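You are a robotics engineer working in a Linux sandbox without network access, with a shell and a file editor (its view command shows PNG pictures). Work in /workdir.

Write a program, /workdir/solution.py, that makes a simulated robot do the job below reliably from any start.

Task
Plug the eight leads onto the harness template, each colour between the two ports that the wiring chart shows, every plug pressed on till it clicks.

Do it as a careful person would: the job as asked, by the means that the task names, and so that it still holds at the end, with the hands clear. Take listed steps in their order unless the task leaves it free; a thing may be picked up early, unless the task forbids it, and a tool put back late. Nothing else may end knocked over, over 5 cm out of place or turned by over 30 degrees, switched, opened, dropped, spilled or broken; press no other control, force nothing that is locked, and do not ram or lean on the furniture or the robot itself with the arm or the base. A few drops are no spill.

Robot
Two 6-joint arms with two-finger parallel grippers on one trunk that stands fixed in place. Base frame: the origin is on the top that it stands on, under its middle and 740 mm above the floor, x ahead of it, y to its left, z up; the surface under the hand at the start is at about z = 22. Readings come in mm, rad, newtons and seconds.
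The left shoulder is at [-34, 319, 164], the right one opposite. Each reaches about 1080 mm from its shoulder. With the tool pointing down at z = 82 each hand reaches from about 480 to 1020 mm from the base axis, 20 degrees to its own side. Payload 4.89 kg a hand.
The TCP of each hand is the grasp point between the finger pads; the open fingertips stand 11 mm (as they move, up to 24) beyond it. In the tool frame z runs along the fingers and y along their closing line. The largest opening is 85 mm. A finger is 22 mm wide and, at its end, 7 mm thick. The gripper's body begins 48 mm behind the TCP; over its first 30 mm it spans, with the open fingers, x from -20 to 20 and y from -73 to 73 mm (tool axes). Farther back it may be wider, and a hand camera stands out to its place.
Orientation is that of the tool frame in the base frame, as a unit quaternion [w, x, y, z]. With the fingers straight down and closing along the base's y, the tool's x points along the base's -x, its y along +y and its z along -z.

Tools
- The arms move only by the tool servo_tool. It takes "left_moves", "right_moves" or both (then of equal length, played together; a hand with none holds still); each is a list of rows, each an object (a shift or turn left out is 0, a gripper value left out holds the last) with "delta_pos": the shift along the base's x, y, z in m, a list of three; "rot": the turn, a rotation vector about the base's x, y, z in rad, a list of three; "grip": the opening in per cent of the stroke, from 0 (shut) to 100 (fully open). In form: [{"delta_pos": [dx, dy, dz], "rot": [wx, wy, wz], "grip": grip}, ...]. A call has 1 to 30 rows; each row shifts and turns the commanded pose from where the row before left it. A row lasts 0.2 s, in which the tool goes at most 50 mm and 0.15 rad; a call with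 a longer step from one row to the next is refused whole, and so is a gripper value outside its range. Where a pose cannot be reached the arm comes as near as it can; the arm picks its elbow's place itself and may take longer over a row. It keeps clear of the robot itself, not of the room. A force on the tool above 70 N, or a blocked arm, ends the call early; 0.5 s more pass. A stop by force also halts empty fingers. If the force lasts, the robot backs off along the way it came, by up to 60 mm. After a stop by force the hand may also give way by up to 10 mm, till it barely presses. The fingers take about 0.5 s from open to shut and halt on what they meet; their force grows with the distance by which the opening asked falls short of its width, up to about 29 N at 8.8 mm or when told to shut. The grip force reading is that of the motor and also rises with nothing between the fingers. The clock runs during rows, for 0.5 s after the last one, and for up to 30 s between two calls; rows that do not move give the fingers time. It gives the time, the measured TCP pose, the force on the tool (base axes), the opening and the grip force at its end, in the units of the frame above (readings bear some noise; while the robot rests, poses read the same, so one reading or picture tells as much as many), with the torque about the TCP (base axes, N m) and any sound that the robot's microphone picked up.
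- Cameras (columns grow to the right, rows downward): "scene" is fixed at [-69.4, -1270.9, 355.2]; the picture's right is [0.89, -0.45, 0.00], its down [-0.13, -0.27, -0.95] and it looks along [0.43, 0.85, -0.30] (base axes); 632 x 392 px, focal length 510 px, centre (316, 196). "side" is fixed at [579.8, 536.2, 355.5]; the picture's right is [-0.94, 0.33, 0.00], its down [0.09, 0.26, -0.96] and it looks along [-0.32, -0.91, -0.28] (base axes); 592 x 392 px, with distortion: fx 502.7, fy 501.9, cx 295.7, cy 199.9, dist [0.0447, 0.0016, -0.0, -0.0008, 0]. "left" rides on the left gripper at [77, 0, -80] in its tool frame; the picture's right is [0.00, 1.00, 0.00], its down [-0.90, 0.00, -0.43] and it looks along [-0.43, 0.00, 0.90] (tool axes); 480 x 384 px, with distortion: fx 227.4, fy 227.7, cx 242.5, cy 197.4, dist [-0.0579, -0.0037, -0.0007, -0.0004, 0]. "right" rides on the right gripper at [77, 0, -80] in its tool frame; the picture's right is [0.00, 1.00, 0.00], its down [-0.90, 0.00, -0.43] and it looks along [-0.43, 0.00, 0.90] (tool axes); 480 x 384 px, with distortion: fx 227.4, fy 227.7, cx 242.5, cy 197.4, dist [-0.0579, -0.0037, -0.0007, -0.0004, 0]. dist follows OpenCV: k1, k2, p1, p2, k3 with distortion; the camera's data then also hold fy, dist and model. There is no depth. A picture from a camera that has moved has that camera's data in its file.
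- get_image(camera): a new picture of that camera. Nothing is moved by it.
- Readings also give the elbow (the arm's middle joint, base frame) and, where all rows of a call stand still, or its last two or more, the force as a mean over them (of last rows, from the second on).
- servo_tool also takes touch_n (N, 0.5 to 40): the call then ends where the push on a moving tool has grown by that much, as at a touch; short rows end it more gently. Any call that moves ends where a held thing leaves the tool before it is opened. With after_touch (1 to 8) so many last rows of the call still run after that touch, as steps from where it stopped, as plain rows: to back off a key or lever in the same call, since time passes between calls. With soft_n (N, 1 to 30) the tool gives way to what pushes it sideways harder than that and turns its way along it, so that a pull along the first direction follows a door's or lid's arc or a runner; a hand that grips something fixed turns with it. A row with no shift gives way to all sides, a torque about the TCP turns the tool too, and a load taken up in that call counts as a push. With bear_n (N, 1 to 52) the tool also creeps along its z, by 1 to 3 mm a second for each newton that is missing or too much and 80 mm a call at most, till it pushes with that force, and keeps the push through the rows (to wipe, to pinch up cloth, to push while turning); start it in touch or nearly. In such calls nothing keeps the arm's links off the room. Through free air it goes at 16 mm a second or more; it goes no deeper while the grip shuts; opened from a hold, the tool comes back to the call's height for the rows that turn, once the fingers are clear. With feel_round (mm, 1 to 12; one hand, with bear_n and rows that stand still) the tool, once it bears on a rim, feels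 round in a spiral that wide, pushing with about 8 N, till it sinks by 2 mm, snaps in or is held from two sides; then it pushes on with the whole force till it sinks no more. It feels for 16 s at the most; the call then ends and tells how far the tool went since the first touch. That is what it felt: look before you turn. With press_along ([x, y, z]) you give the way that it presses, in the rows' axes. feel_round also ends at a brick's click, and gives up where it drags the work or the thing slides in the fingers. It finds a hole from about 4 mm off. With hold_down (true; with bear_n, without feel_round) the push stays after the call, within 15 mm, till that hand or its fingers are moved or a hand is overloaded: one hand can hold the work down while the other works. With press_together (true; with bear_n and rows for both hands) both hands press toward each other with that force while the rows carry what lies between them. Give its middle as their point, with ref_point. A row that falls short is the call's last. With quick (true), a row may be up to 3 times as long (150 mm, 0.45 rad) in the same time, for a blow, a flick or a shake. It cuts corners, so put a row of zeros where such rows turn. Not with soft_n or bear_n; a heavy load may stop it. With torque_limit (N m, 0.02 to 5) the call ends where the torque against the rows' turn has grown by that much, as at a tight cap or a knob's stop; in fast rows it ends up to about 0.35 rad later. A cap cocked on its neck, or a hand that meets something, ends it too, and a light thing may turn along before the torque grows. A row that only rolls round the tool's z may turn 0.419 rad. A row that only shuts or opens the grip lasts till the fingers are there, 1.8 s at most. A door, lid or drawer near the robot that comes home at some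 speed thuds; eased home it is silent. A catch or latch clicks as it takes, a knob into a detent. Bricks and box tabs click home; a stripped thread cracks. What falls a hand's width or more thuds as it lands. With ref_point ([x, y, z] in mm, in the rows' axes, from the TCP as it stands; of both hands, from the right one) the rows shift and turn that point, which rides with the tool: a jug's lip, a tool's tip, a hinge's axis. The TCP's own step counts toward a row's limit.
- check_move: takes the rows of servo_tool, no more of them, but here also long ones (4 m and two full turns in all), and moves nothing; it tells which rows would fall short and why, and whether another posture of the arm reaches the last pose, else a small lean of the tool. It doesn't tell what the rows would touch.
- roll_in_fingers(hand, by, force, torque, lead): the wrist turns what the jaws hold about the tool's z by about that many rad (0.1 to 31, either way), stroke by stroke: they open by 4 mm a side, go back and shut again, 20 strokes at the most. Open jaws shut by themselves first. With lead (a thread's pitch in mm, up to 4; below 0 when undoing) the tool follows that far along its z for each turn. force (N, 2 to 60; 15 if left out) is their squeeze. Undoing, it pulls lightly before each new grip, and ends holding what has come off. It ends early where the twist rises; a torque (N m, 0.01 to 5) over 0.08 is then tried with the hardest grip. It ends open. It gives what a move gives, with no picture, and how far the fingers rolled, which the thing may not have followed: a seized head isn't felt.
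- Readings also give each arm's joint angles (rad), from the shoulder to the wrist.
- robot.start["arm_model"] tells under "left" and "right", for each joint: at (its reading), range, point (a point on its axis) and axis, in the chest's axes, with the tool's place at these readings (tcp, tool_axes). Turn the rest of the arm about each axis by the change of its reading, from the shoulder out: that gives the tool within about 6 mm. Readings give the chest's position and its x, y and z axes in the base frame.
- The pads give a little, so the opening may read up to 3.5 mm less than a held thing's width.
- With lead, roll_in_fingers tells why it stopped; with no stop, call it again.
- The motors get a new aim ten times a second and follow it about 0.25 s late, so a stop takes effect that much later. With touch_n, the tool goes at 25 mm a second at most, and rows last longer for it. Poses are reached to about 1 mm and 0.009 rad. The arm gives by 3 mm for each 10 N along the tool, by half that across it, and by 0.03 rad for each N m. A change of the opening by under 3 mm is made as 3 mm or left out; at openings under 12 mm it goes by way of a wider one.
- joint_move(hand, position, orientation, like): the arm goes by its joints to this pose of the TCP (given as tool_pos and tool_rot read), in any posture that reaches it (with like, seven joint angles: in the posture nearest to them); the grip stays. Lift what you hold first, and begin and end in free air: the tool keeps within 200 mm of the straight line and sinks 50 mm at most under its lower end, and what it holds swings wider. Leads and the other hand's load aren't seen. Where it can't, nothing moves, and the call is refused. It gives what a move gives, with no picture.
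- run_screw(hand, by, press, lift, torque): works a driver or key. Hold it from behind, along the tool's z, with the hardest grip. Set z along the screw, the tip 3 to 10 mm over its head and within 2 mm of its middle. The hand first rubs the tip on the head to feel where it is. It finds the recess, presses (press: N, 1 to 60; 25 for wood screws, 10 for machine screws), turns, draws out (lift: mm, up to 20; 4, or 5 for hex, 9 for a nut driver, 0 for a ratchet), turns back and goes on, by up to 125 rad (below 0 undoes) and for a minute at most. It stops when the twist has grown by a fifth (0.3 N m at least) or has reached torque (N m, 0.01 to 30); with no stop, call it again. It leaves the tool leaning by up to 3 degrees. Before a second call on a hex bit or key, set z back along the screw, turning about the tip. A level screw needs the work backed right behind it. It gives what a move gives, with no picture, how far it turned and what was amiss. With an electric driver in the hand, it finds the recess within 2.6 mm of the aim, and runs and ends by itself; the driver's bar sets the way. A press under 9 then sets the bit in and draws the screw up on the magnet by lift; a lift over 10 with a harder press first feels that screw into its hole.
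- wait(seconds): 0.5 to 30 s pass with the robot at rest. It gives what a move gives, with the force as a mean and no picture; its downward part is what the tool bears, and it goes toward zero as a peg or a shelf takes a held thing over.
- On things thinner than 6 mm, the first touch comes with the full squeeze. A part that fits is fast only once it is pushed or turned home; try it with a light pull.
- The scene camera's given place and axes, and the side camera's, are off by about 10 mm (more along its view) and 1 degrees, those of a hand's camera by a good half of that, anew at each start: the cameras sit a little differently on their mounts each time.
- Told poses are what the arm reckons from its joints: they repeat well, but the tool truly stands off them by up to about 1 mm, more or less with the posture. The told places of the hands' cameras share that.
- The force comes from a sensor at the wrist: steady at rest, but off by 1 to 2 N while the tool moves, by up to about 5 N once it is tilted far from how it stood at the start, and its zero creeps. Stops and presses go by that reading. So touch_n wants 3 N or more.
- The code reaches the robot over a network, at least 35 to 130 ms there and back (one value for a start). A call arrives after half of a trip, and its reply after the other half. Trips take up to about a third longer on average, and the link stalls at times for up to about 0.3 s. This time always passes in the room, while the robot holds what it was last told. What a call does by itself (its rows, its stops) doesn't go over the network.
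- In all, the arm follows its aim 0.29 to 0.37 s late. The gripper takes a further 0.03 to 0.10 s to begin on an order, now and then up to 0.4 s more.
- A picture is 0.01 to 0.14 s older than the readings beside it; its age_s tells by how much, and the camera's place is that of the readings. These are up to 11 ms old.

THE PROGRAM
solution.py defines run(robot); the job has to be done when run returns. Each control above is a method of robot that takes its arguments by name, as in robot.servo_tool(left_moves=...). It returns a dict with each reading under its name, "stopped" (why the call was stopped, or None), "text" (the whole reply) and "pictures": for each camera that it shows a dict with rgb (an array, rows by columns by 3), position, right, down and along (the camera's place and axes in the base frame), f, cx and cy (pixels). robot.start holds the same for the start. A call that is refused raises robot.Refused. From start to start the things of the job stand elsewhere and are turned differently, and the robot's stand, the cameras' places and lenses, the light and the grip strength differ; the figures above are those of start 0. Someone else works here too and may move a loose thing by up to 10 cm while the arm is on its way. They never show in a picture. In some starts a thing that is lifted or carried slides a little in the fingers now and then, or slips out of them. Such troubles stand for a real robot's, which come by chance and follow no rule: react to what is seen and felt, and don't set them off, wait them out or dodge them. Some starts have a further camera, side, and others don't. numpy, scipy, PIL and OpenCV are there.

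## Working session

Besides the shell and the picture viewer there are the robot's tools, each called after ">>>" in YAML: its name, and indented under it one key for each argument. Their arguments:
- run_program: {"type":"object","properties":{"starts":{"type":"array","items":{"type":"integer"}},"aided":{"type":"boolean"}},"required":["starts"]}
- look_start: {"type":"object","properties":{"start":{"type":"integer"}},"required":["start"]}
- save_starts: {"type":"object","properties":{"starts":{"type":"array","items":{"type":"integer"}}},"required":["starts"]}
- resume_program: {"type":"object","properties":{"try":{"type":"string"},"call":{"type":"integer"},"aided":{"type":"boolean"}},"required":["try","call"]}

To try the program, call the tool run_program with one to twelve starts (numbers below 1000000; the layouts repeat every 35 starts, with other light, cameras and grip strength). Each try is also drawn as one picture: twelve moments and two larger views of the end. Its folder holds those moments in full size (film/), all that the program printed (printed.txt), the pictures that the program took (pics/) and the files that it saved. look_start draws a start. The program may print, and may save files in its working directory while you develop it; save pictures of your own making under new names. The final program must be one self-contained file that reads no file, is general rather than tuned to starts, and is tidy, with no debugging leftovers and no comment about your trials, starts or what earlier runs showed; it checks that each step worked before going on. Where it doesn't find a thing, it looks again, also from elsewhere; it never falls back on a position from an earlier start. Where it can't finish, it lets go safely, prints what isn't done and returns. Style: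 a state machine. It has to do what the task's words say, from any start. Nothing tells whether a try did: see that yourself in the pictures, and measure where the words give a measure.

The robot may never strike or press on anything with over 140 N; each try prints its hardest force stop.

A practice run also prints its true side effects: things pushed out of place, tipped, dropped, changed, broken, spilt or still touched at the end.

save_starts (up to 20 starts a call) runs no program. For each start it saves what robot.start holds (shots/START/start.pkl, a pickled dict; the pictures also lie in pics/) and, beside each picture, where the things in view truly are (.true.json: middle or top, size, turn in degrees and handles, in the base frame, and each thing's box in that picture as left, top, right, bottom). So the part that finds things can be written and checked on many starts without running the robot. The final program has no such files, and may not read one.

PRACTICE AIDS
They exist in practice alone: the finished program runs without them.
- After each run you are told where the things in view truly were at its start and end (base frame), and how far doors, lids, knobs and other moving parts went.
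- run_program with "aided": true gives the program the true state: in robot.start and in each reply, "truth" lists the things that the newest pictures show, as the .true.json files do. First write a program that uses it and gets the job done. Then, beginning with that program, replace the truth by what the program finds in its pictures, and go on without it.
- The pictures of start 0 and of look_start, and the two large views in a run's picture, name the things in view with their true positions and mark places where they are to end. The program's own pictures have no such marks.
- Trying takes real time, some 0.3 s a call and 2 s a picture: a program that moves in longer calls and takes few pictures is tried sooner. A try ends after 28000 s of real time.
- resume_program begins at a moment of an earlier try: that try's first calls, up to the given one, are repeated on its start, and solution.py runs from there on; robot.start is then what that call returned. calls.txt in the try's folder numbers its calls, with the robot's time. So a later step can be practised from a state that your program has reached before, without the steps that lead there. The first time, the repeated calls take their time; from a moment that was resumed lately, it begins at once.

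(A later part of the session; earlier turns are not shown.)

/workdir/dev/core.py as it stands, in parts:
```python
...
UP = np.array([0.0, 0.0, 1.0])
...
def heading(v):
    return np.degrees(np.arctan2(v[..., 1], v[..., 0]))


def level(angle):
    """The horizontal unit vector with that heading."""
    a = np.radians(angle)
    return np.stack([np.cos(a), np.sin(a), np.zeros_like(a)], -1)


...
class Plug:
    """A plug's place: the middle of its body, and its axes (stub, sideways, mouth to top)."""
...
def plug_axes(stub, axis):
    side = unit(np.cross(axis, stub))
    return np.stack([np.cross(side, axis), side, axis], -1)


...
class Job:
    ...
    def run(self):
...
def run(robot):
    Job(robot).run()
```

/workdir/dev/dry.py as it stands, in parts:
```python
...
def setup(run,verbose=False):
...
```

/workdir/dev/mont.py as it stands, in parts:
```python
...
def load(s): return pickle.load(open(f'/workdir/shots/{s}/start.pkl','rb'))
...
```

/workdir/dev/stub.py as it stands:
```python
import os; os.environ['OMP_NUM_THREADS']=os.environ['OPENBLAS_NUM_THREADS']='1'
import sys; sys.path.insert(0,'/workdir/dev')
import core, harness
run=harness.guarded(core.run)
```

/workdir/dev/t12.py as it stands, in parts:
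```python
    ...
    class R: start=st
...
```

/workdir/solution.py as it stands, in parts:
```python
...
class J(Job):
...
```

```bash
cd /workdir/dev; cat > k16.py <<'EOF'
from dry import *
import core
for s in ('2','17'):
    rng=np.random.default_rng(3); J,H,E,R=setup('013_start'+s)
    E.scan=lambda v:None
    def examine(colour,place):
        l=J.lead; h=heading(l.anchor-place) if l.seated else rng.uniform(0,360)
        if l.seated or l.moves>1: return Plug(place*[1,1,0]+12*UP,plug_axes(level(h),UP))
        return Plug(place*[1,1,0]+8*UP,plug_axes(level(h),level(h+rng.choice([-90,90]))))
    E.examine=examine; J.run()
    print(' '.join(l.split()[1][:3]+':'+l.split()[2][:3] for l in R.lines if l.startswith(('== LAY','== SET','== SEA','!!'))))
EOF
timeout 550 python k16.py 2>&1 | cut -c1-600 | tail; cp stub.py ../solution.py
```

```text
All eight leads are plugged on.
SET:red LAY:red SET:red LAY:red SET:whi LAY:whi SET:whi LAY:whi SET:bla LAY:bla SET:bla LAY:bla SET:ora LAY:ora SET:ora LAY:ora SET:pur LAY:pur SET:pur LAY:pur SET:yel LAY:yel SET:yel LAY:yel SET:gre LAY:gre SET:gre LAY:gre SET:blu LAY:blu SET:blu LAY:blu
All eight leads are plugged on.
SET:red LAY:red SET:red LAY:red SET:whi LAY:whi SET:whi LAY:whi SET:yel LAY:yel SET:yel LAY:yel SET:bla LAY:bla SET:bla LAY:bla SET:ora LAY:ora SET:ora LAY:ora SET:pur LAY:pur SET:pur LAY:pur SET:gre LAY:gre SET:gre LAY:gre SET:blu LAY:blu SET:blu LAY:blu
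```

>>> run_program:
  starts: [351,353,354,356,357,358,359,360,362,363,365,366]
  aided: true

```text
start 351: the program ran to its end; ended at 1278 s after 552 calls; force stops 0; side effects: none; picture: runs/036_start351/film.png
truly, at the start (base frame, mm): white lead middle [369.0, -70.0, 6.0]; white plug middle [285.0, -79.0, 10.0], turned 37.0 degrees; white plug middle [441.0, -116.0, 10.0], turned 117.0 degrees; yellow lead middle [192.0, -689.0, 4.0]; yellow plug middle [87.0, -716.0, 8.0], turned 10.0 degrees; yellow plug middle [290.0, -725.0, 10.0], turned 138.0 degrees; blue lead middle [279.0, -575.0, 4.0]; blue plug middle [136.0, -604.0, 10.0], turned 35.0 degrees; blue plug middle [420.0, -615.0, 10.0], turned 141.0 degrees; green lead middle [399.0, -737.0, 5.0]; green plug middle [290.0, -791.0, 10.0], turned 49.0 degrees; green plug middle [522.0, -737.0, 10.0], turned 157.0 degrees; purple lead middle [301.0, 47.0, 6.0]; purple plug middle [232.0, -9.0, 10.0], turned 77.0 degrees; purple plug middle [388.0, 30.0, 10.0], turned 131.0 degrees; orange lead middle [220.0, -638.0, 5.0]
truly, at the end (base frame, mm): white lead middle [359.0, -211.0, 31.0]; white plug middle [381.0, -261.0, 37.0], turned 48.0 degrees; white plug middle [302.0, -226.0, 37.0], turned 74.0 degrees; yellow lead middle [366.0, -298.0, 36.0]; yellow plug middle [381.0, -384.0, 37.0], turned 29.0 degrees; yellow plug middle [303.0, -269.0, 37.0], turned 57.0 degrees; blue lead middle [392.0, -382.0, 39.0]; blue plug middle [304.0, -312.0, 37.0], turned 21.0 degrees; blue plug middle [382.0, -506.0, 37.0], turned 28.0 degrees; green lead middle [310.0, -263.0, 41.0]; green plug middle [303.0, -353.0, 37.0], turned 37.0 degrees; green plug middle [228.0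, -228.0, 37.0], turned 23.0 degrees; purple lead middle [272.0, -315.0, 42.0]; purple plug middle [228.0, -271.0, 37.0], turned 4.0 degrees; purple plug middle [228.0, -379.0, 37.0], turned 9.0 degrees; orange lead middle [215.0, -414.0, 36.0]
All eight leads are plugged on.

start 353: the program ran to its end; ended at 1324 s after 600 calls; force stops 0; side effects: none; picture: runs/036_start353/film.png
truly, at the start (base frame, mm): white lead middle [231.0, -96.0, 7.0]; white plug middle [171.0, -156.0, 10.0], turned 76.0 degrees; white plug middle [316.0, -87.0, 10.0], turned 155.0 degrees; yellow lead middle [275.0, -753.0, 9.0]; yellow plug middle [191.0, -810.0, 10.0], turned 80.0 degrees; yellow plug middle [338.0, -760.0, 8.0], turned -18.0 degrees; blue lead middle [257.0, -615.0, 4.0]; blue plug middle [123.0, -673.0, 10.0], turned 47.0 degrees; blue plug middle [403.0, -625.0, 10.0], turned 153.0 degrees; green lead middle [440.0, -647.0, 5.0]; green plug middle [325.0, -688.0, 10.0], turned 42.0 degrees; green plug middle [562.0, -663.0, 10.0], turned 150.0 degrees; purple lead middle [241.0, -88.0, 6.0]; purple plug middle [153.0, -87.0, 10.0], turned 38.0 degrees; purple plug middle [298.0, -156.0, 10.0], turned 92.0 degrees; orange lead middle [379.0, -705.0, 5.0]
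truly, at the end (base frame, mm): white lead middle [412.0, -212.0, 30.0]; white plug middle [352.0, -226.0, 37.0], turned 73.0 degrees; white plug middle [431.0, -262.0, 37.0], turned 32.0 degrees; yellow lead middle [420.0, -303.0, 39.0]; yellow plug middle [431.0, -384.0, 37.0], turned 24.0 degrees; yellow plug middle [354.0, -270.0, 38.0], turned 32.0 degrees; blue lead middle [429.0, -375.0, 32.0]; blue plug middle [431.0, -506.0, 37.0], turned 26.0 degrees; blue plug middle [354.0, -312.0, 37.0], turned 22.0 degrees; green lead middle [359.0, -255.0, 39.0]; green plug middle [278.0, -228.0, 37.0], turned 25.0 degrees; green plug middle [353.0, -353.0, 37.0], turned 50.0 degrees; purple lead middle [319.0, -316.0, 41.0]; purple plug middle [278.0, -270.0, 37.0], turned 20.0 degrees; purple plug middle [278.0, -379.0, 37.0], turned -2.0 degrees; orange lead middle [365.0, -361.0, 39.0]
All eight leads are plugged on.

start 354: the program ran to its end; ended at 1404 s after 667 calls; force stops 0; side effects: none; picture: runs/036_start354/film.png
truly, at the start (base frame, mm): white lead middle [329.0, -119.0, 6.0]; white plug middle [261.0, -170.0, 10.0], turned 67.0 degrees; white plug middle [414.0, -124.0, 10.0], turned 147.0 degrees; yellow lead middle [215.0, -734.0, 5.0]; yellow plug middle [116.0, -788.0, 10.0], turned 51.0 degrees; yellow plug middle [328.0, -729.0, 10.0], turned 161.0 degrees; blue lead middle [246.0, -574.0, 4.0]; blue plug middle [100.0, -537.0, 10.0], turned 20.0 degrees; blue plug middle [383.0, -607.0, 7.0], turned -113.0 degrees; green lead middle [418.0, -588.0, 5.0]; green plug middle [296.0, -578.0, 10.0], turned 18.0 degrees; green plug middle [522.0, -651.0, 10.0], turned 126.0 degrees; purple lead middle [380.0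, 29.0, 6.0]; purple plug middle [291.0, 32.0, 10.0], turned 36.0 degrees; purple plug middle [435.0, -41.0, 10.0], turned 90.0 degrees; orange lead middle [308.0, -647.0, 5.0]
truly, at the end (base frame, mm): white lead middle [358.0, -210.0, 29.0]; white plug middle [381.0, -261.0, 37.0], turned 51.0 degrees; white plug middle [302.0, -226.0, 37.0], turned 73.0 degrees; yellow lead middle [387.0, -306.0, 40.0]; yellow plug middle [304.0, -270.0, 37.0], turned 18.0 degrees; yellow plug middle [382.0, -384.0, 37.0], turned 28.0 degrees; blue lead middle [288.0, -431.0, 41.0]; blue plug middle [298.0, -314.0, 37.0], turned -154.0 degrees; blue plug middle [376.0, -508.0, 38.0], turned -172.0 degrees; green lead middle [310.0, -261.0, 39.0]; green plug middle [303.0, -353.0, 37.0], turned 39.0 degrees; green plug middle [228.0, -228.0, 37.0], turned 22.0 degrees; purple lead middle [191.0, -316.0, 40.0]; purple plug middle [222.0, -379.0, 37.0], turned -176.0 degrees; purple plug middle [222.0, -270.0, 37.0], turned 163.0 degrees; orange lead middle [225.0, -421.0, 35.0]
All eight leads are plugged on.

start 356: the program ran to its end; ended at 1924 s after 936 calls; force stops 0; side effects: none; picture: runs/036_start356/film.png
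truly, at the start (base frame, mm): white lead middle [208.0, -166.0, 6.0]; white plug middle [143.0, -220.0, 10.0], turned 70.0 degrees; white plug middle [293.0, -165.0, 10.0], turned 150.0 degrees; yellow lead middle [283.0, -786.0, 6.0]; yellow plug middle [169.0, -782.0, 10.0], turned 24.0 degrees; yellow plug middle [365.0, -790.0, 8.0], turned -31.0 degrees; blue lead middle [324.0, -554.0, 4.0]; blue plug middle [179.0, -570.0, 10.0], turned 30.0 degrees; blue plug middle [460.0, -607.0, 10.0], turned 136.0 degrees; green lead middle [227.0, -690.0, 5.0]; green plug middle [116.0, -743.0, 10.0], turned 51.0 degrees; green plug middle [346.0, -683.0, 10.0], turned 159.0 degrees; purple lead middle [404.0, 9.0, 7.0]; purple plug middle [317.0, 24.0, 10.0], turned 29.0 degrees; purple plug middle [450.0, -67.0, 10.0], turned 82.0 degrees; orange lead middle [277.0, -651.0, 5.0]
truly, at the end (base frame, mm): white lead middle [407.0, -206.0, 30.0]; white plug middle [352.0, -226.0, 37.0], turned 75.0 degrees; white plug middle [431.0, -261.0, 37.0], turned 44.0 degrees; yellow lead middle [410.0, -300.0, 38.0]; yellow plug middle [353.0, -268.0, 39.0], turned 53.0 degrees; yellow plug middle [432.0, -384.0, 37.0], turned 26.0 degrees; blue lead middle [374.0, -431.0, 36.0]; blue plug middle [425.0, -506.0, 38.0], turned 162.0 degrees; blue plug middle [348.0, -314.0, 37.0], turned -154.0 degrees; green lead middle [361.0, -264.0, 42.0]; green plug middle [277.0, -227.0, 37.0], turned 38.0 degrees; green plug middle [353.0, -353.0, 37.0], turned 37.0 degrees; purple lead middle [232.0, -308.0, 36.0]; purple plug middle [272.0, -378.0, 37.0], turned 156.0 degrees; purple plug middle [272.0, -271.0, 37.0], turned 174.0 degrees; orange lead middle [311.0, -401.0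, 34.0]
All eight leads are plugged on.

start 357: the program ran to its end; ended at 1377 s after 641 calls; force stops 0; side effects: none; picture: runs/036_start357/film.png
truly, at the start (base frame, mm): white lead middle [240.0, -91.0, 6.0]; white plug middle [156.0, -82.0, 10.0], turned 24.0 degrees; white plug middle [300.0, -151.0, 10.0], turned 104.0 degrees; yellow lead middle [316.0, -765.0, 5.0]; yellow plug middle [204.0, -780.0, 10.0], turned 29.0 degrees; yellow plug middle [423.0, -801.0, 10.0], turned 139.0 degrees; blue lead middle [296.0, -538.0, 4.0]; blue plug middle [152.0, -561.0, 10.0], turned 32.0 degrees; blue plug middle [435.0, -584.0, 10.0], turned 138.0 degrees; green lead middle [431.0, -703.0, 5.0]; green plug middle [310.0, -685.0, 10.0], turned 14.0 degrees; green plug middle [531.0, -773.0, 10.0], turned 122.0 degrees; purple lead middle [366.0, 54.0, 6.0]; purple plug middle [286.0, 16.0, 10.0], turned 64.0 degrees; purple plug middle [447.0, 19.0, 10.0], turned 116.0 degrees; orange lead middle [341.0, -643.0, 5.0]
truly, at the end (base frame, mm): white lead middle [407.0, -209.0, 33.0]; white plug middle [431.0, -261.0, 37.0], turned 47.0 degrees; white plug middle [352.0, -226.0, 38.0], turned 76.0 degrees; yellow lead middle [435.0, -303.0, 35.0]; yellow plug middle [354.0, -270.0, 37.0], turned 30.0 degrees; yellow plug middle [432.0, -384.0, 37.0], turned 27.0 degrees; blue lead middle [341.0, -440.0, 43.0]; blue plug middle [427.0, -509.0, 37.0], turned -142.0 degrees; blue plug middle [348.0, -314.0, 37.0], turned -153.0 degrees; green lead middle [361.0, -259.0, 40.0]; green plug middle [278.0, -227.0, 38.0], turned 39.0 degrees; green plug middle [353.0, -353.0, 37.0], turned 37.0 degrees; purple lead middle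 [230.0, -312.0, 29.0]; purple plug middle [272.0, -378.0, 37.0], turned 156.0 degrees; purple plug middle [272.0, -270.0, 37.0], turned 168.0 degrees; orange lead middle [263.0, -417.0, 32.0]
All eight leads are plugged on.

start 358: the program ran to its end; ended at 1198 s after 520 calls; force stops 0; side effects: none; picture: runs/036_start358/film.png
truly, at the start (base frame, mm): white lead middle [206.0, -158.0, 14.0]; white plug middle [125.0, -188.0, 10.0], turned 52.0 degrees; white plug middle [285.0, -182.0, 10.0], turned 132.0 degrees; yellow lead middle [234.0, -754.0, 7.0]; yellow plug middle [120.0, -780.0, 10.0], turned 27.0 degrees; yellow plug middle [330.0, -775.0, 7.0], turned 102.0 degrees; blue lead middle [255.0, -576.0, 4.0]; blue plug middle [115.0, -616.0, 10.0], turned 39.0 degrees; blue plug middle [398.0, -604.0, 10.0], turned 145.0 degrees; green lead middle [264.0, -721.0, 5.0]; green plug middle [162.0, -787.0, 10.0], turned 55.0 degrees; green plug middle [386.0, -709.0, 10.0], turned 163.0 degrees; purple lead middle [356.0, 29.0, 6.0]; purple plug middle [271.0, 3.0, 10.0], turned 55.0 degrees; purple plug middle [431.0, -19.0, 10.0], turned 109.0 degrees; orange lead middle [314.0, -707.0, 5.0]
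truly, at the end (base frame, mm): white lead middle [365.0, -211.0, 34.0]; white plug middle [302.0, -226.0, 37.0], turned 74.0 degrees; white plug middle [381.0, -261.0, 37.0], turned 45.0 degrees; yellow lead middle [371.0, -294.0, 34.0]; yellow plug middle [303.0, -269.0, 37.0], turned 36.0 degrees; yellow plug middle [381.0, -383.0, 38.0], turned 41.0 degrees; blue lead middle [393.0, -383.0, 37.0]; blue plug middle [303.0, -311.0, 37.0], turned 33.0 degrees; blue plug middle [381.0, -506.0, 38.0], turned 38.0 degrees; green lead middle [311.0, -261.0, 40.0]; green plug middle [228.0, -228.0, 37.0], turned 24.0 degrees; green plug middle [303.0, -353.0, 37.0], turned 38.0 degrees; purple lead middle [271.0, -318.0, 36.0]; purple plug middle [228.0, -271.0, 37.0], turned 5.0 degrees; purple plug middle [228.0, -379.0, 37.0], turned -1.0 degrees; orange lead middle [215.0, -415.0, 36.0]
All eight leads are plugged on.

start 359: the program ran to its end; ended at 1506 s after 696 calls; force stops 0; side effects: none; picture: runs/036_start359/film.png
truly, at the start (base frame, mm): white lead middle [223.0, -91.0, 6.0]; white plug middle [151.0, -136.0, 10.0], turned 63.0 degrees; white plug middle [307.0, -101.0, 10.0], turned 143.0 degrees; yellow lead middle [269.0, -699.0, 5.0]; yellow plug middle [161.0, -668.0, 10.0], turned 6.0 degrees; yellow plug middle [353.0, -775.0, 10.0], turned 116.0 degrees; blue lead middle [323.0, -541.0, 4.0]; blue plug middle [177.0, -557.0, 10.0], turned 29.0 degrees; blue plug middle [459.0, -594.0, 10.0], turned 135.0 degrees; green lead middle [294.0, -694.0, 6.0]; green plug middle [179.0, -737.0, 10.0], turned 43.0 degrees; green plug middle [415.0, -707.0, 10.0], turned 151.0 degrees; purple lead middle [432.0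, -35.0, 6.0]; purple plug middle [340.0, -3.0, 10.0], turned 30.0 degrees; purple plug middle [501.0, -88.0, 7.0], turned 71.0 degrees; orange lead middle [459.0, -680.0, 5.0]
truly, at the end (base frame, mm): white lead middle [412.0, -211.0, 31.0]; white plug middle [352.0, -226.0, 37.0], turned 76.0 degrees; white plug middle [431.0, -261.0, 37.0], turned 36.0 degrees; yellow lead middle [433.0, -302.0, 40.0]; yellow plug middle [431.0, -383.0, 37.0], turned 39.0 degrees; yellow plug middle [353.0, -270.0, 37.0], turned 31.0 degrees; blue lead middle [341.0, -435.0, 41.0]; blue plug middle [348.0, -314.0, 37.0], turned -152.0 degrees; blue plug middle [426.0, -509.0, 37.0], turned -140.0 degrees; green lead middle [259.0, -306.0, 36.0]; green plug middle [273.0, -231.0, 37.0], turned -142.0 degrees; green plug middle [348.0, -354.0, 37.0], turned 162.0 degrees; purple lead middle [236.0, -307.0, 31.0]; purple plug middle [272.0, -270.0, 37.0], turned 150.0 degrees; purple plug middle [272.0, -378.0, 37.0], turned 155.0 degrees; orange lead middle [262.0, -380.0, 30.0]
All eight leads are plugged on.

start 360: the program ran to its end; ended at 1333 s after 629 calls; force stops 0; side effects: none; picture: runs/036_start360/film.png
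truly, at the start (base frame, mm): white lead middle [229.0, -139.0, 6.0]; white plug middle [145.0, -150.0, 10.0], turned 38.0 degrees; white plug middle [301.0, -184.0, 10.0], turned 118.0 degrees; yellow lead middle [282.0, -776.0, 7.0]; yellow plug middle [169.0, -779.0, 10.0], turned 40.0 degrees; yellow plug middle [363.0, -785.0, 8.0], turned -37.0 degrees; blue lead middle [298.0, -570.0, 4.0]; blue plug middle [161.0, -622.0, 10.0], turned 44.0 degrees; blue plug middle [443.0, -587.0, 10.0], turned 150.0 degrees; green lead middle [326.0, -739.0, 5.0]; green plug middle [204.0, -730.0, 10.0], turned 18.0 degrees; green plug middle [431.0, -803.0, 10.0], turned 126.0 degrees; purple lead middle [359.0, -33.0, 6.0]; purple plug middle [310.0, -107.0, 10.0], turned 95.0 degrees; purple plug middle [447.0, -21.0, 10.0], turned 149.0 degrees; orange lead middle [448.0, -654.0, 5.0]
truly, at the end (base frame, mm): white lead middle [406.0, -207.0, 27.0]; white plug middle [352.0, -226.0, 37.0], turned 77.0 degrees; white plug middle [431.0, -261.0, 37.0], turned 43.0 degrees; yellow lead middle [394.0, -324.0, 41.0]; yellow plug middle [349.0, -270.0, 39.0], turned 138.0 degrees; yellow plug middle [432.0, -384.0, 37.0], turned 16.0 degrees; blue lead middle [449.0, -409.0, 44.0]; blue plug middle [432.0, -506.0, 37.0], turned 15.0 degrees; blue plug middle [354.0, -314.0, 37.0], turned -20.0 degrees; green lead middle [362.0, -261.0, 42.0]; green plug middle [278.0, -228.0, 37.0], turned 25.0 degrees; green plug middle [353.0, -353.0, 37.0], turned 37.0 degrees; purple lead middle [311.0, -310.0, 48.0]; purple plug middle [277.0, -269.0, 37.0], turned 43.0 degrees; purple plug middle [278.0, -379.0, 37.0], turned -4.0 degrees; orange lead middle [271.0, -420.0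, 33.0]
All eight leads are plugged on.

start 362: the program ran to its end; ended at 2300 s after 1086 calls; force stops 0; side effects: none; picture: runs/036_start362/film.png
truly, at the start (base frame, mm): white lead middle [217.0, -178.0, 6.0]; white plug middle [145.0, -223.0, 10.0], turned 63.0 degrees; white plug middle [301.0, -188.0, 10.0], turned 143.0 degrees; yellow lead middle [437.0, -756.0, 5.0]; yellow plug middle [325.0, -746.0, 10.0], turned 17.0 degrees; yellow plug middle [533.0, -814.0, 10.0], turned 127.0 degrees; blue lead middle [348.0, -621.0, 21.0]; blue plug middle [479.0, -589.0, 7.0], turned -152.0 degrees; blue plug middle [265.0, -593.0, 7.0], turned 56.0 degrees; green lead middle [351.0, -727.0, 5.0]; green plug middle [230.0, -746.0, 10.0], turned 31.0 degrees; green plug middle [467.0, -766.0, 10.0], turned 139.0 degrees; purple lead middle [392.0, -71.0, 6.0]; purple plug middle [310.0, -106.0, 10.0], turned 61.0 degrees; purple plug middle [471.0, -110.0, 10.0], turned 115.0 degrees; orange lead middle [276.0, -648.0, 5.0]
truly, at the end (base frame, mm): white lead middle [402.0, -210.0, 40.0]; white plug middle [350.0, -226.0, 37.0], turned 101.0 degrees; white plug middle [431.0, -261.0, 37.0], turned 46.0 degrees; yellow lead middle [433.0, -299.0, 44.0]; yellow plug middle [354.0, -269.0, 37.0], turned 31.0 degrees; yellow plug middle [432.0, -384.0, 37.0], turned 27.0 degrees; blue lead middle [350.0, -434.0, 39.0]; blue plug middle [348.0, -314.0, 37.0], turned -152.0 degrees; blue plug middle [426.0, -507.0, 37.0], turned -178.0 degrees; green lead middle [354.0, -265.0, 38.0]; green plug middle [277.0, -227.0, 38.0], turned 40.0 degrees; green plug middle [353.0, -353.0, 37.0], turned 37.0 degrees; purple lead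 middle [234.0, -306.0, 34.0]; purple plug middle [272.0, -378.0, 37.0], turned 156.0 degrees; purple plug middle [272.0, -270.0, 37.0], turned 163.0 degrees; orange lead middle [261.0, -416.0, 40.0]
All eight leads are plugged on.

start 363: the program ran to its end; ended at 1372 s after 648 calls; force stops 0; side effects: none; picture: runs/036_start363/film.png
truly, at the start (base frame, mm): white lead middle [412.0, -76.0, 6.0]; white plug middle [330.0, -97.0, 10.0], turned 45.0 degrees; white plug middle [489.0, -112.0, 10.0], turned 125.0 degrees; yellow lead middle [396.0, -756.0, 6.0]; yellow plug middle [283.0, -757.0, 10.0], turned 22.0 degrees; yellow plug middle [498.0, -805.0, 10.0], turned 132.0 degrees; blue lead middle [420.0, -610.0, 4.0]; blue plug middle [274.0, -623.0, 10.0], turned 29.0 degrees; blue plug middle [555.0, -665.0, 10.0], turned 135.0 degrees; green lead middle [343.0, -745.0, 5.0]; green plug middle [220.0, -747.0, 10.0], turned 24.0 degrees; green plug middle [453.0, -798.0, 10.0], turned 132.0 degrees; purple lead middle [326.0, 39.0, 6.0]; purple plug middle [238.0, 30.0, 10.0], turned 44.0 degrees; purple plug middle [391.0, -22.0, 10.0], turned 98.0 degrees; orange lead middle [341.0, -569.0, 5.0]
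truly, at the end (base frame, mm): white lead middle [409.0, -210.0, 31.0]; white plug middle [431.0, -261.0, 37.0], turned 48.0 degrees; white plug middle [352.0, -226.0, 37.0], turned 75.0 degrees; yellow lead middle [432.0, -298.0, 43.0]; yellow plug middle [354.0, -270.0, 37.0], turned 29.0 degrees; yellow plug middle [432.0, -384.0, 37.0], turned 27.0 degrees; blue lead middle [447.0, -391.0, 40.0]; blue plug middle [432.0, -506.0, 37.0], turned 26.0 degrees; blue plug middle [354.0, -312.0, 37.0], turned 15.0 degrees; green lead middle [360.0, -258.0, 42.0]; green plug middle [278.0, -228.0, 37.0], turned 25.0 degrees; green plug middle [353.0, -353.0, 37.0], turned 50.0 degrees; purple lead middle [313.0, -313.0, 39.0]; purple plug middle [277.0, -379.0, 38.0], turned 11.0 degrees; purple plug middle [278.0, -270.0, 37.0], turned 15.0 degrees; orange lead middle [261.0, -409.0, 35.0]
All eight leads are plugged on.

start 365: the program ran to its end; ended at 1347 s after 615 calls; force stops 0; side effects: none; picture: runs/036_start365/film.png
truly, at the start (base frame, mm): white lead middle [241.0, -116.0, 6.0]; white plug middle [154.0, -119.0, 10.0], turned 28.0 degrees; white plug middle [314.0, -162.0, 10.0], turned 117.0 degrees; yellow lead middle [263.0, -745.0, 5.0]; yellow plug middle [169.0, -778.0, 10.0], turned 56.0 degrees; yellow plug middle [370.0, -771.0, 8.0], turned 166.0 degrees; blue lead middle [473.0, -649.0, 4.0]; blue plug middle [330.0, -618.0, 10.0], turned 12.0 degrees; blue plug middle [586.0, -741.0, 10.0], turned 117.0 degrees; green lead middle [307.0, -642.0, 5.0]; green plug middle [191.0, -612.0, 10.0], turned 15.0 degrees; green plug middle [413.0, -697.0, 10.0], turned 123.0 degrees; purple lead middle [383.0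, 56.0, 6.0]; purple plug middle [325.0, -6.0, 10.0], turned 85.0 degrees; purple plug middle [475.0, 55.0, 10.0], turned 139.0 degrees; orange lead middle [275.0, -661.0, 5.0]
truly, at the end (base frame, mm): white lead middle [411.0, -209.0, 30.0]; white plug middle [352.0, -226.0, 37.0], turned 76.0 degrees; white plug middle [431.0, -261.0, 37.0], turned 42.0 degrees; yellow lead middle [422.0, -294.0, 40.0]; yellow plug middle [353.0, -269.0, 37.0], turned 34.0 degrees; yellow plug middle [431.0, -383.0, 37.0], turned 40.0 degrees; blue lead middle [440.0, -383.0, 38.0]; blue plug middle [354.0, -311.0, 37.0], turned 31.0 degrees; blue plug middle [432.0, -506.0, 37.0], turned 26.0 degrees; green lead middle [362.0, -260.0, 39.0]; green plug middle [353.0, -353.0, 37.0], turned 38.0 degrees; green plug middle [278.0, -228.0, 37.0], turned 25.0 degrees; purple lead middle [239.0, -320.0, 36.0]; purple plug middle [272.0, -270.0, 37.0], turned 166.0 degrees; purple plug middle [272.0, -379.0, 37.0], turned -176.0 degrees; orange lead middle [334.0, -368.0, 29.0]
All eight leads are plugged on.

start 366: the program ran to its end; ended at 1710 s after 846 calls; force stops 0; side effects: none; picture: runs/036_start366/film.png
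truly, at the start (base frame, mm): white lead middle [380.0, -48.0, 6.0]; white plug middle [296.0, -59.0, 10.0], turned 38.0 degrees; white plug middle [453.0, -93.0, 10.0], turned 118.0 degrees; yellow lead middle [363.0, -728.0, 3.0]; yellow plug middle [296.0, -755.0, 9.0], turned -134.0 degrees; yellow plug middle [432.0, -703.0, 10.0], turned 32.0 degrees; blue lead middle [435.0, -579.0, 4.0]; blue plug middle [289.0, -585.0, 10.0], turned 26.0 degrees; blue plug middle [567.0, -641.0, 10.0], turned 131.0 degrees; green lead middle [303.0, -736.0, 11.0]; green plug middle [176.0, -738.0, 10.0], turned 13.0 degrees; green plug middle [388.0, -742.0, 8.0], turned -4.0 degrees; purple lead middle [417.0, 58.0, 6.0]; purple plug middle [331.0, 35.0, 10.0], turned 54.0 degrees; purple plug middle [490.0, 10.0, 10.0], turned 108.0 degrees; orange lead middle [376.0, -672.0, 5.0]
truly, at the end (base frame, mm): white lead middle [409.0, -212.0, 31.0]; white plug middle [431.0, -261.0, 37.0], turned 47.0 degrees; white plug middle [352.0, -226.0, 37.0], turned 74.0 degrees; yellow lead middle [415.0, -301.0, 43.0]; yellow plug middle [353.0, -269.0, 38.0], turned 44.0 degrees; yellow plug middle [432.0, -384.0, 37.0], turned 27.0 degrees; blue lead middle [450.0, -392.0, 39.0]; blue plug middle [432.0, -506.0, 37.0], turned 27.0 degrees; blue plug middle [354.0, -313.0, 37.0], turned 4.0 degrees; green lead middle [358.0, -259.0, 39.0]; green plug middle [278.0, -228.0, 37.0], turned 28.0 degrees; green plug middle [353.0, -353.0, 37.0], turned 37.0 degrees; purple lead middle [319.0, -317.0, 33.0]; purple plug middle [278.0, -379.0, 37.0], turned -2.0 degrees; purple plug middle [278.0, -271.0, 37.0], turned 3.0 degrees; orange lead middle [265.0, -415.0, 34.0]
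All eight leads are plugged on.
```

```bash
cd /workdir/dev; python st1.py 036 | cut -c1-330; grep -l CRASH ../runs/036_*/trace.txt; grep -c relay ../runs/036_*/trace.txt
```

```text
== 036_start351 552
== 036_start353 600
   yellow@260 L-5 [0x] L-29 [59a] LAY L10 S [-0] LAY OK L55 [0x] L89 [58a] T31 [0] OK
== 036_start354 667
   red@87 L68 L86 [59a] S [-0] LAY OK L55 [59a] !PICK:down@146 L22 [58a] S [-15] OK
== 036_start356 936
   yellow@208 S [0] LAY OK y0.83 [-20x] L75 [49a] y0.16 H - [55x] y0.19 - - - S [-0] OK
   blue@636 S [60a] L10 S [25a] !PICK:one@675 L4 S [35a] y0.59 T63 L-13 T62 L-10 !SEAR:way@777 L-23 L-13 [60a] LAY(8,drawn) L-2 S [-15] LAY OK L6 [66a] !SET_:caught@870 L22 [66a] S [-0] OK
== 036_start357 641
   white@89 L43 L50 [66a] L36 [65a] LAY L39 T29 [15] LAY OK L40 [65a] S [-15] OK
   blue@475 S [60a] !SET_:one@490 S [60a] L8 S [25a] S [-0] LAY(8,drawn) OK L-2 [58a] S [-0] OK
== 036_start358 520
== 036_start359 696
   blue@445 S [60a] L10 S [25a] T59 L-1 L-3 T60 - [50a] !PICK:way@550 - L-29 L-1 L-3 T61 [63a] LAY(8,drawn) S [0] LAY OK L-15 [58a] S [0] OK
== 036_start360 629
   yellow@163 S [0] LAY OK y0.1 L-22 L-19 L-11 [0x] !PICK:one@234 !SET_:caught@243 L15 [58a] L-8 [65a] L1 [58a] S [0] OK
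== 036_start362 1086
   white@97 S [15] LAY(8,drawn) OK L17 [49a] L6 [57a] L-4 [49a] L-6 [49a] L-4 [49a] L-4 [49a] L-14 [49a] S [-15] OK
   black@323 S [-0] LAY OK L40 [58a] !PICK:empty@359 L-32 [66a] !PICK:empty@375 S [-15] OK
   blue@637 L12 L-16 [66a] S [0] LAY(8,drawn) OK L47 [66a] !POP@749 y0.82 [0x] !PICK:caught@832 !SET_:caught@834 y0.58 S [-0] LAY !LAY_:caught@862 y0.8 [0x] !PICK:caught@884 !SET_:caught@886 y0.8 [0x] L6 S [50a] LAY
== 036_start363 648
   red@86 L-4 S [-0] LAY OK L56 [50a] L-79 [65a] !SET_:one@153 L59 [58a] S [-15] OK
   yellow@210 S [15] LAY OK L18 [0x] y0.18 L34 - - [50a] S [0] OK
== 036_start365 615
== 036_start366 846
   red@39 L-9 S [15x] S [15] LAY !LAY_:caught@81 y0.01 S S - - [-15] LAY OK L-16 [59a] S [-15] OK
   black@264 S [-0] LAY OK S [-15] !PLUG:pin@326 S [-15] OK
   yellow@584 L-2 L-7 [65a] L0 S [0] LAY OK y0.62 [0x] !SET_:caught@664 L77 [50a] L70 [51a] S [0] OK
../runs/036_start351/trace.txt:0
../runs/036_start353/trace.txt:1
../runs/036_start354/trace.txt:0
../runs/036_start356/trace.txt:1
../runs/036_start357/trace.txt:1
../runs/036_start358/trace.txt:0
../runs/036_start359/trace.txt:2
../runs/036_start360/trace.txt:0
../runs/036_start362/trace.txt:1
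../runs/036_start363/trace.txt:0
../runs/036_start365/trace.txt:0
../runs/036_start366/trace.txt:0
```

```bash
cd /workdir/dev; cat > k17.py <<'EOF'
import sys,glob,pickle,numpy as np
import core
for d in sys.argv[1:]:
    L=pickle.load(open('../runs/'+d+'/log.pkl','rb'))
    last=None
    for e in L:
        if e[0]=='pic' and e[3]:
            t=[x for x in e[3] if x['name']=='yellow plug']
            s=[(np.round(x['middle'],1).tolist(),x.get('size')) for x in t if x['middle'][2]>30 and x['middle'][2]<45]
            if s and s!=last: print(d,e[1],s); last=s
EOF
python k17.py 036_start356 036_start360 036_start357 | cut -c1-220 | head -60
```

```text
Traceback (most recent call last):
  File "/workdir/dev/k17.py", line 9, in <module>
    s=[(np.round(x['middle'],1).tolist(),x.get('size')) for x in t if x['middle'][2]>30 and x['middle'][2]<45]
                                                                      ~^^^^^^^^^^
KeyError: 'middle'
```

```bash
cd /workdir/dev; grep -h '^# real' ../runs/036_*/trace.txt; cat > k17.py <<'EOF'
import sys,glob,pickle,numpy as np
import core
for d in sys.argv[1:]:
    L=pickle.load(open('../runs/'+d+'/log.pkl','rb'))
    last=None
    for e in L:
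        if e[0]=='pic' and e[3]:
            t=[x for x in e[3] if x['name']=='yellow plug']
            s=[{k:v for k,v in x.items() if k not in('name','box')} for x in t if abs(x.get('middle_mm',x.get('position',[0,0,0]))[1]+269)<9 or 1]
            last=s or last
    print(d,last)
EOF
python k17.py 036_start356 036_start360 036_start357 | cut -c1-700; for s in 356 360; do grep -B14 'seated yellow switch m' ../runs/036_start$s/trace.txt | grep -v pic | cut -c1-260; done
```

```text
# real 1812 cpu 33 sim 1278.1
# real 1906 cpu 40 sim 1323.8
# real 2021 cpu 44 sim 1404.4
# real 2668 cpu 66 sim 1924.0
# real 1969 cpu 40 sim 1377.2
# real 1757 cpu 31 sim 1197.7
# real 2109 cpu 49 sim 1505.4
# real 1955 cpu 40 sim 1332.9
# real 3471 cpu 73 sim 2299.8
# real 1940 cpu 42 sim 1372.0
# real 1917 cpu 40 sim 1347.2
# real 2365 cpu 58 sim 1709.5
036_start356 [{'centre': [353.0, -268.0, 39.0], 'size': [22.0, 16.0, 20.0], 'yaw': 53.0, 'tilt': 3, 'foot_top_z': [28.0, 49.0]}, {'centre': [432.0, -384.0, 37.0], 'size': [22.0, 16.0, 20.0], 'yaw': 26.0, 'tilt': 0, 'foot_top_z': [27.0, 47.0]}]
036_start360 [{'centre': [349.0, -270.0, 39.0], 'size': [22.0, 16.0, 20.0], 'yaw': 138.0, 'tilt': 5, 'foot_top_z': [28.0, 50.0]}, {'centre': [432.0, -384.0, 37.0], 'size': [22.0, 16.0, 20.0], 'yaw': 16.0, 'tilt': 0, 'foot_top_z': [27.0, 47.0]}]
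036_start357 [{'centre': [354.0, -270.0, 37.0], 'size': [22.0, 16.0, 20.0], 'yaw': 30.0, 'tilt': 0, 'foot_top_z': [27.0, 47.0]}, {'centre': [432.0, -384.0, 37.0], 'size': [22.0, 16.0, 20.0], 'yaw': 27.0, 'tilt': 0, 'foot_top_z': [27.0, 47.0]}]
# felt [1.9 0.5 3.5] 0
232 479.7 1  [348.5, -272.9, 59.9] F [0.32, -0.75, 0.59] M [0.09, 0.09, 0.0] op 25.6 0.1  
233 481.0 3  [347.6, -272.2, 91.9] F [0.9, 0.2, 0.1] M [-0.03, 0.15, 0.0] op 25.6 0.1  
# == PRESS yellow
234 482.4 3  [348.2, -272.0, 85.7] F [0.16, 0.16, 0.5] M [-0.03, 0.0, 0.01] op 0.0 35.0  
235 484.5 8 {'touch_n': 5} [348.9, -272.5, 75.2] F [0.1, -0.1, 1.3] M [0.02, -0.03, 0.02] op 0.0 35.1 stopped in row 8 (right hand): TOUCH 
# top 4.18
236 485.7 2  [348.5, -273.0, 75.2] F [-1.2, -0.3, 5.6] M [0.03, 0.04, 0.02] op 0.0 34.8  
237 486.8 2  [348.6, -272.7, 75.0] F [-2.6, 0.2, 11.3] M [0.02, 0.11, 0.01] op 0.0 34.3  
238 488.0 2  [348.7, -273.0, 75.0] F [-3.4, 1.8, 16.8] M [0.06, 0.12, 0.03] op 0.0 33.2  
239 489.1 2  [348.9, -272.7, 74.5] F [-4.4, -0.4, 19.6] M [0.07, 0.25, 0.02] op 0.0 33.0  
240 490.3 2  [348.7, -272.6, 71.0] F [-4.1, 1.2, 17.0] M [-0.02, 0.18, 0.02] op 0.0 32.7  ['heard: snap']
# pressed [-4.1  1.2 17. ] [ 348.7 -272.4   46.7] 1
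241 492.0 5  [348.3, -273.1, 105.1] F [1.0, -0.4, 0.0] M [0.06, 0.15, 0.0] op 0.0 34.7  
# seated yellow switch m
178 349.0 14  [386.5, -439.4, 334.8] F [-0.4, -0.2, -0.3] M [0.04, -0.06, 0.0] op 16.1 43.9  
179 353.3 18  [449.0, -92.7, 335.0] F [-0.15, 0.27, -0.15] M [0.07, -0.01, 0.02] op 16.1 43.0  
180 356.4 12  [449.8, -92.6, 257.3] F [0.05, 0.11, -0.19] M [-0.03, 0.03, 0.02] op 16.1 44.0  
181 366.6 8 {'touch_n': 7} [350.5, -275.5, 149.8] F [-0.1, 0.0, 0.1] M [0.0, -0.01, 0.02] op 16.1 44.2  
182 369.6 11  [351.2, -273.2, 93.1] F [-0.11, 0.09, 0.09] M [-0.01, -0.01, -0.02] op 16.1 43.4  
# == PLUG_IN yellow
# snap hover 183
184 371.3 5 {'touch_n': 5} [351.6, -273.4, 67.6] F [-0.2, 0.4, 0.7] M [-0.05, -0.02, 0.0] op 16.1 43.9  
185 380.4 3 {'bear_n': 32.0, 'feel_round': 4, 'press_along': [0, 0, -1]} [351.0, -271.6, 54.8] F [-1.33, 1.32, 9.27] M [0.0, -0.07, 0.01] op 16.1 43.9 stopped in row 3 (right hand): it sank and bears again, or is held from two sides ['the right tool went since
# felt [-0.2  1.7 -1.4] 1
186 381.5 1  [350.9, -271.6, 54.8] F [-0.32, 0.2, 0.26] M [-0.02, -0.07, 0.02] op 25.5 0.0  
187 382.8 3  [350.7, -271.6, 86.8] F [-0.4, 0.0, -0.3] M [-0.01, -0.05, -0.01] op 25.5 0.0  
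# == PRESS yellow
# seated yellow switch m
```

```bash
cd /workdir/dev; cat > k17.py <<'EOF'
import sys,glob,pickle,numpy as np
import core
for run in sys.argv[1:]:
  for d in sorted(glob.glob(f'../runs/{run}_start*')):
    L=pickle.load(open(d+'/log.pkl','rb'))
    H={}
    for e in L:
        if e[0]=='pic' and e[3]:
            for x in e[3]:
                if x['name'].endswith('plug') and 30<x['centre'][2]<45:
                    k=(x['name'],round(x['centre'][0]/25),round(x['centre'][1]/21))
                    s=(x['centre'][2],x['tilt'],*x['foot_top_z'])
                    h=H.setdefault(k,[])
                    if not h or h[-1][1]!=s: h.append((e[1],s,x['centre'][:2],x['yaw']))
                    H[k+('last',)]=[e[1]]
    end=max(e[1] for e in L)
    for k,h in H.items():
        if len(k)==3 and H[k+('last',)][0]>end-12 and (h[-1][1][1]>=2 or h[-1][1][3]>48): print(d[8:],k[0],h[-1][2],[(n,s[1],s[3],y) for n,s,_,y in h][-8:])
EOF
python k17.py 034 036 | cut -c1-300
```

```text
034_start140 white plug [431.0, -261.0] [(298, 2, 48.0, 56.0)]
034_start145 yellow plug [353.0, -269.0] [(731, 5, 49.0, 25.0), (733, 6, 49.0, 38.0), (736, 5, 49.0, 38.0), (794, 5, 49.0, 40.0), (796, 6, 49.0, 42.0), (831, 3, 49.0, 42.0), (1018, 3, 48.0, 42.0), (1043, 2, 48.0, 42.0)]
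034_start145 yellow plug [430.0, -382.0] [(392, 0, 47.0, 28.0), (733, 2, 48.0, 63.0)]
034_start145 blue plug [353.0, -312.0] [(422, 1, 47.0, 5.0), (731, 7, 50.0, 21.0), (796, 6, 50.0, 21.0), (1018, 4, 49.0, 22.0), (1043, 3, 49.0, 22.0)]
034_start145 purple plug [273.0, -268.0] [(917, 0, 47.0, 178.0), (937, 3, 48.0, 125.0), (956, 2, 48.0, 125.0)]
034_start146 green plug [272.0, -231.0] [(743, 4, 48.0, -148.0), (763, 3, 48.0, -148.0)]
034_start146 blue plug [348.0, -315.0] [(899, 2, 48.0, -154.0)]
034_start147 yellow plug [349.0, -271.0] [(72, 0, 47.0, -141.0), (93, 4, 48.0, 141.0), (118, 3, 48.0, 141.0), (134, 2, 48.0, 141.0), (248, 8, 50.0, 145.0), (260, 7, 50.0, 145.0), (283, 8, 50.0, 171.0)]
034_start147 purple plug [273.0, -269.0] [(328, 0, 47.0, 177.0), (345, 1, 47.0, 174.0), (370, 3, 48.0, 128.0), (395, 2, 48.0, 129.0)]
034_start147 white plug [352.0, -225.0] [(510, 8, 49.0, 76.0), (528, 9, 50.0, 76.0)]
034_start147 white plug [431.0, -261.0] [(534, 5, 48.0, 45.0)]
034_start149 purple plug [272.0, -270.0] [(405, 5, 49.0, 166.0), (423, 4, 48.0, 157.0), (471, 3, 48.0, 155.0), (822, 2, 48.0, 155.0)]
034_start151 white plug [349.0, -227.0] [(254, 4, 49.0, 128.0), (302, 1, 48.0, 128.0), (389, 7, 49.0, 129.0), (394, 6, 49.0, 129.0), (415, 4, 49.0, 129.0), (439, 3, 49.0, 129.0), (562, 2, 49.0, 129.0), (649, 2, 48.0, 128.0)]
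034_start151 blue plug [354.0, -314.0] [(517, 2, 48.0, -23.0)]
034_start156 blue plug [354.0, -313.0] [(81, 5, 49.0, 9.0), (100, 4, 48.0, 8.0), (106, 3, 48.0, 8.0), (959, 2, 48.0, 8.0)]
034_start156 purple plug [274.0, -268.0] [(527, 0, 47.0, 165.0), (548, 3, 48.0, 105.0), (572, 2, 48.0, 105.0), (830, 3, 48.0, 105.0)]
034_start157 purple plug [228.0, -379.0] [(652, 3, 48.0, 11.0)]
034_start158 blue plug [354.0, -312.0] [(123, 4, 48.0, 17.0), (143, 3, 48.0, 17.0), (172, 2, 48.0, 17.0)]
036_start353 yellow plug [354.0, -270.0] [(345, 8, 49.0, 31.0), (359, 7, 49.0, 31.0), (384, 2, 49.0, 32.0)]
036_start354 blue plug [376.0, -508.0] [(607, 4, 48.0, -175.0), (628, 4, 48.0, -172.0), (632, 4, 48.0, -172.0), (652, 3, 48.0, -172.0), (661, 2, 48.0, -172.0)]
036_start356 yellow plug [353.0, -268.0] [(243, 1, 47.0, 20.0), (255, 5, 49.0, 25.0), (262, 7, 51.0, 45.0), (266, 6, 51.0, 45.0), (290, 6, 50.0, 53.0), (325, 5, 50.0, 53.0), (388, 4, 50.0, 53.0), (394, 3, 49.0, 53.0)]
036_start356 blue plug [425.0, -506.0] [(852, 7, 50.0, -174.0), (871, 6, 50.0, 171.0), (921, 9, 50.0, 162.0), (930, 8, 50.0, 162.0)]
036_start357 white plug [352.0, -226.0] [(173, 6, 49.0, 73.0), (194, 5, 49.0, 76.0), (219, 4, 48.0, 76.0), (234, 3, 48.0, 76.0)]
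036_start357 green plug [278.0, -227.0] [(452, 4, 48.0, 39.0), (471, 3, 48.0, 39.0)]
036_start357 blue plug [427.0, -509.0] [(581, 1, 47.0, -174.0), (602, 3, 48.0, -142.0), (626, 2, 48.0, -142.0)]
036_start358 yellow plug [381.0, -383.0] [(162, 3, 48.0, 41.0)]
036_start358 blue plug [381.0, -506.0] [(212, 5, 49.0, 38.0)]
036_start359 blue plug [426.0, -509.0] [(627, 0, 47.0, -176.0), (648, 3, 48.0, -140.0), (672, 2, 48.0, -140.0)]
036_start360 yellow plug [349.0, -270.0] [(299, 6, 49.0, 122.0), (309, 6, 49.0, 122.0), (318, 7, 49.0, 129.0), (322, 6, 49.0, 129.0), (343, 8, 51.0, 138.0), (349, 7, 50.0, 138.0), (451, 6, 50.0, 138.0), (571, 5, 50.0, 138.0)]
036_start360 purple plug [277.0, -269.0] [(571, 0, 47.0, -8.0), (591, 3, 48.0, 43.0), (614, 2, 48.0, 43.0)]
036_start360 purple plug [278.0, -379.0] [(623, 2, 48.0, -4.0)]
036_start362 green plug [277.0, -227.0] [(840, 5, 49.0, 27.0), (861, 6, 50.0, 29.0), (863, 8, 49.0, 39.0), (866, 7, 49.0, 39.0), (882, 5, 49.0, 39.0), (887, 6, 50.0, 40.0), (905, 3, 49.0, 40.0), (911, 5, 50.0, 40.0)]
036_start363 purple plug [277.0, -379.0] [(622, 31, 56.0, 12.0), (642, 5, 49.0, 11.0)]
036_start365 green plug [278.0, -228.0] [(387, 3, 48.0, 25.0), (430, 2, 48.0, 25.0)]
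036_start366 yellow plug [353.0, -269.0] [(643, 0, 47.0, 29.0), (665, 5, 49.0, 44.0), (670, 4, 49.0, 44.0), (690, 3, 49.0, 44.0), (713, 2, 49.0, 44.0)]
```

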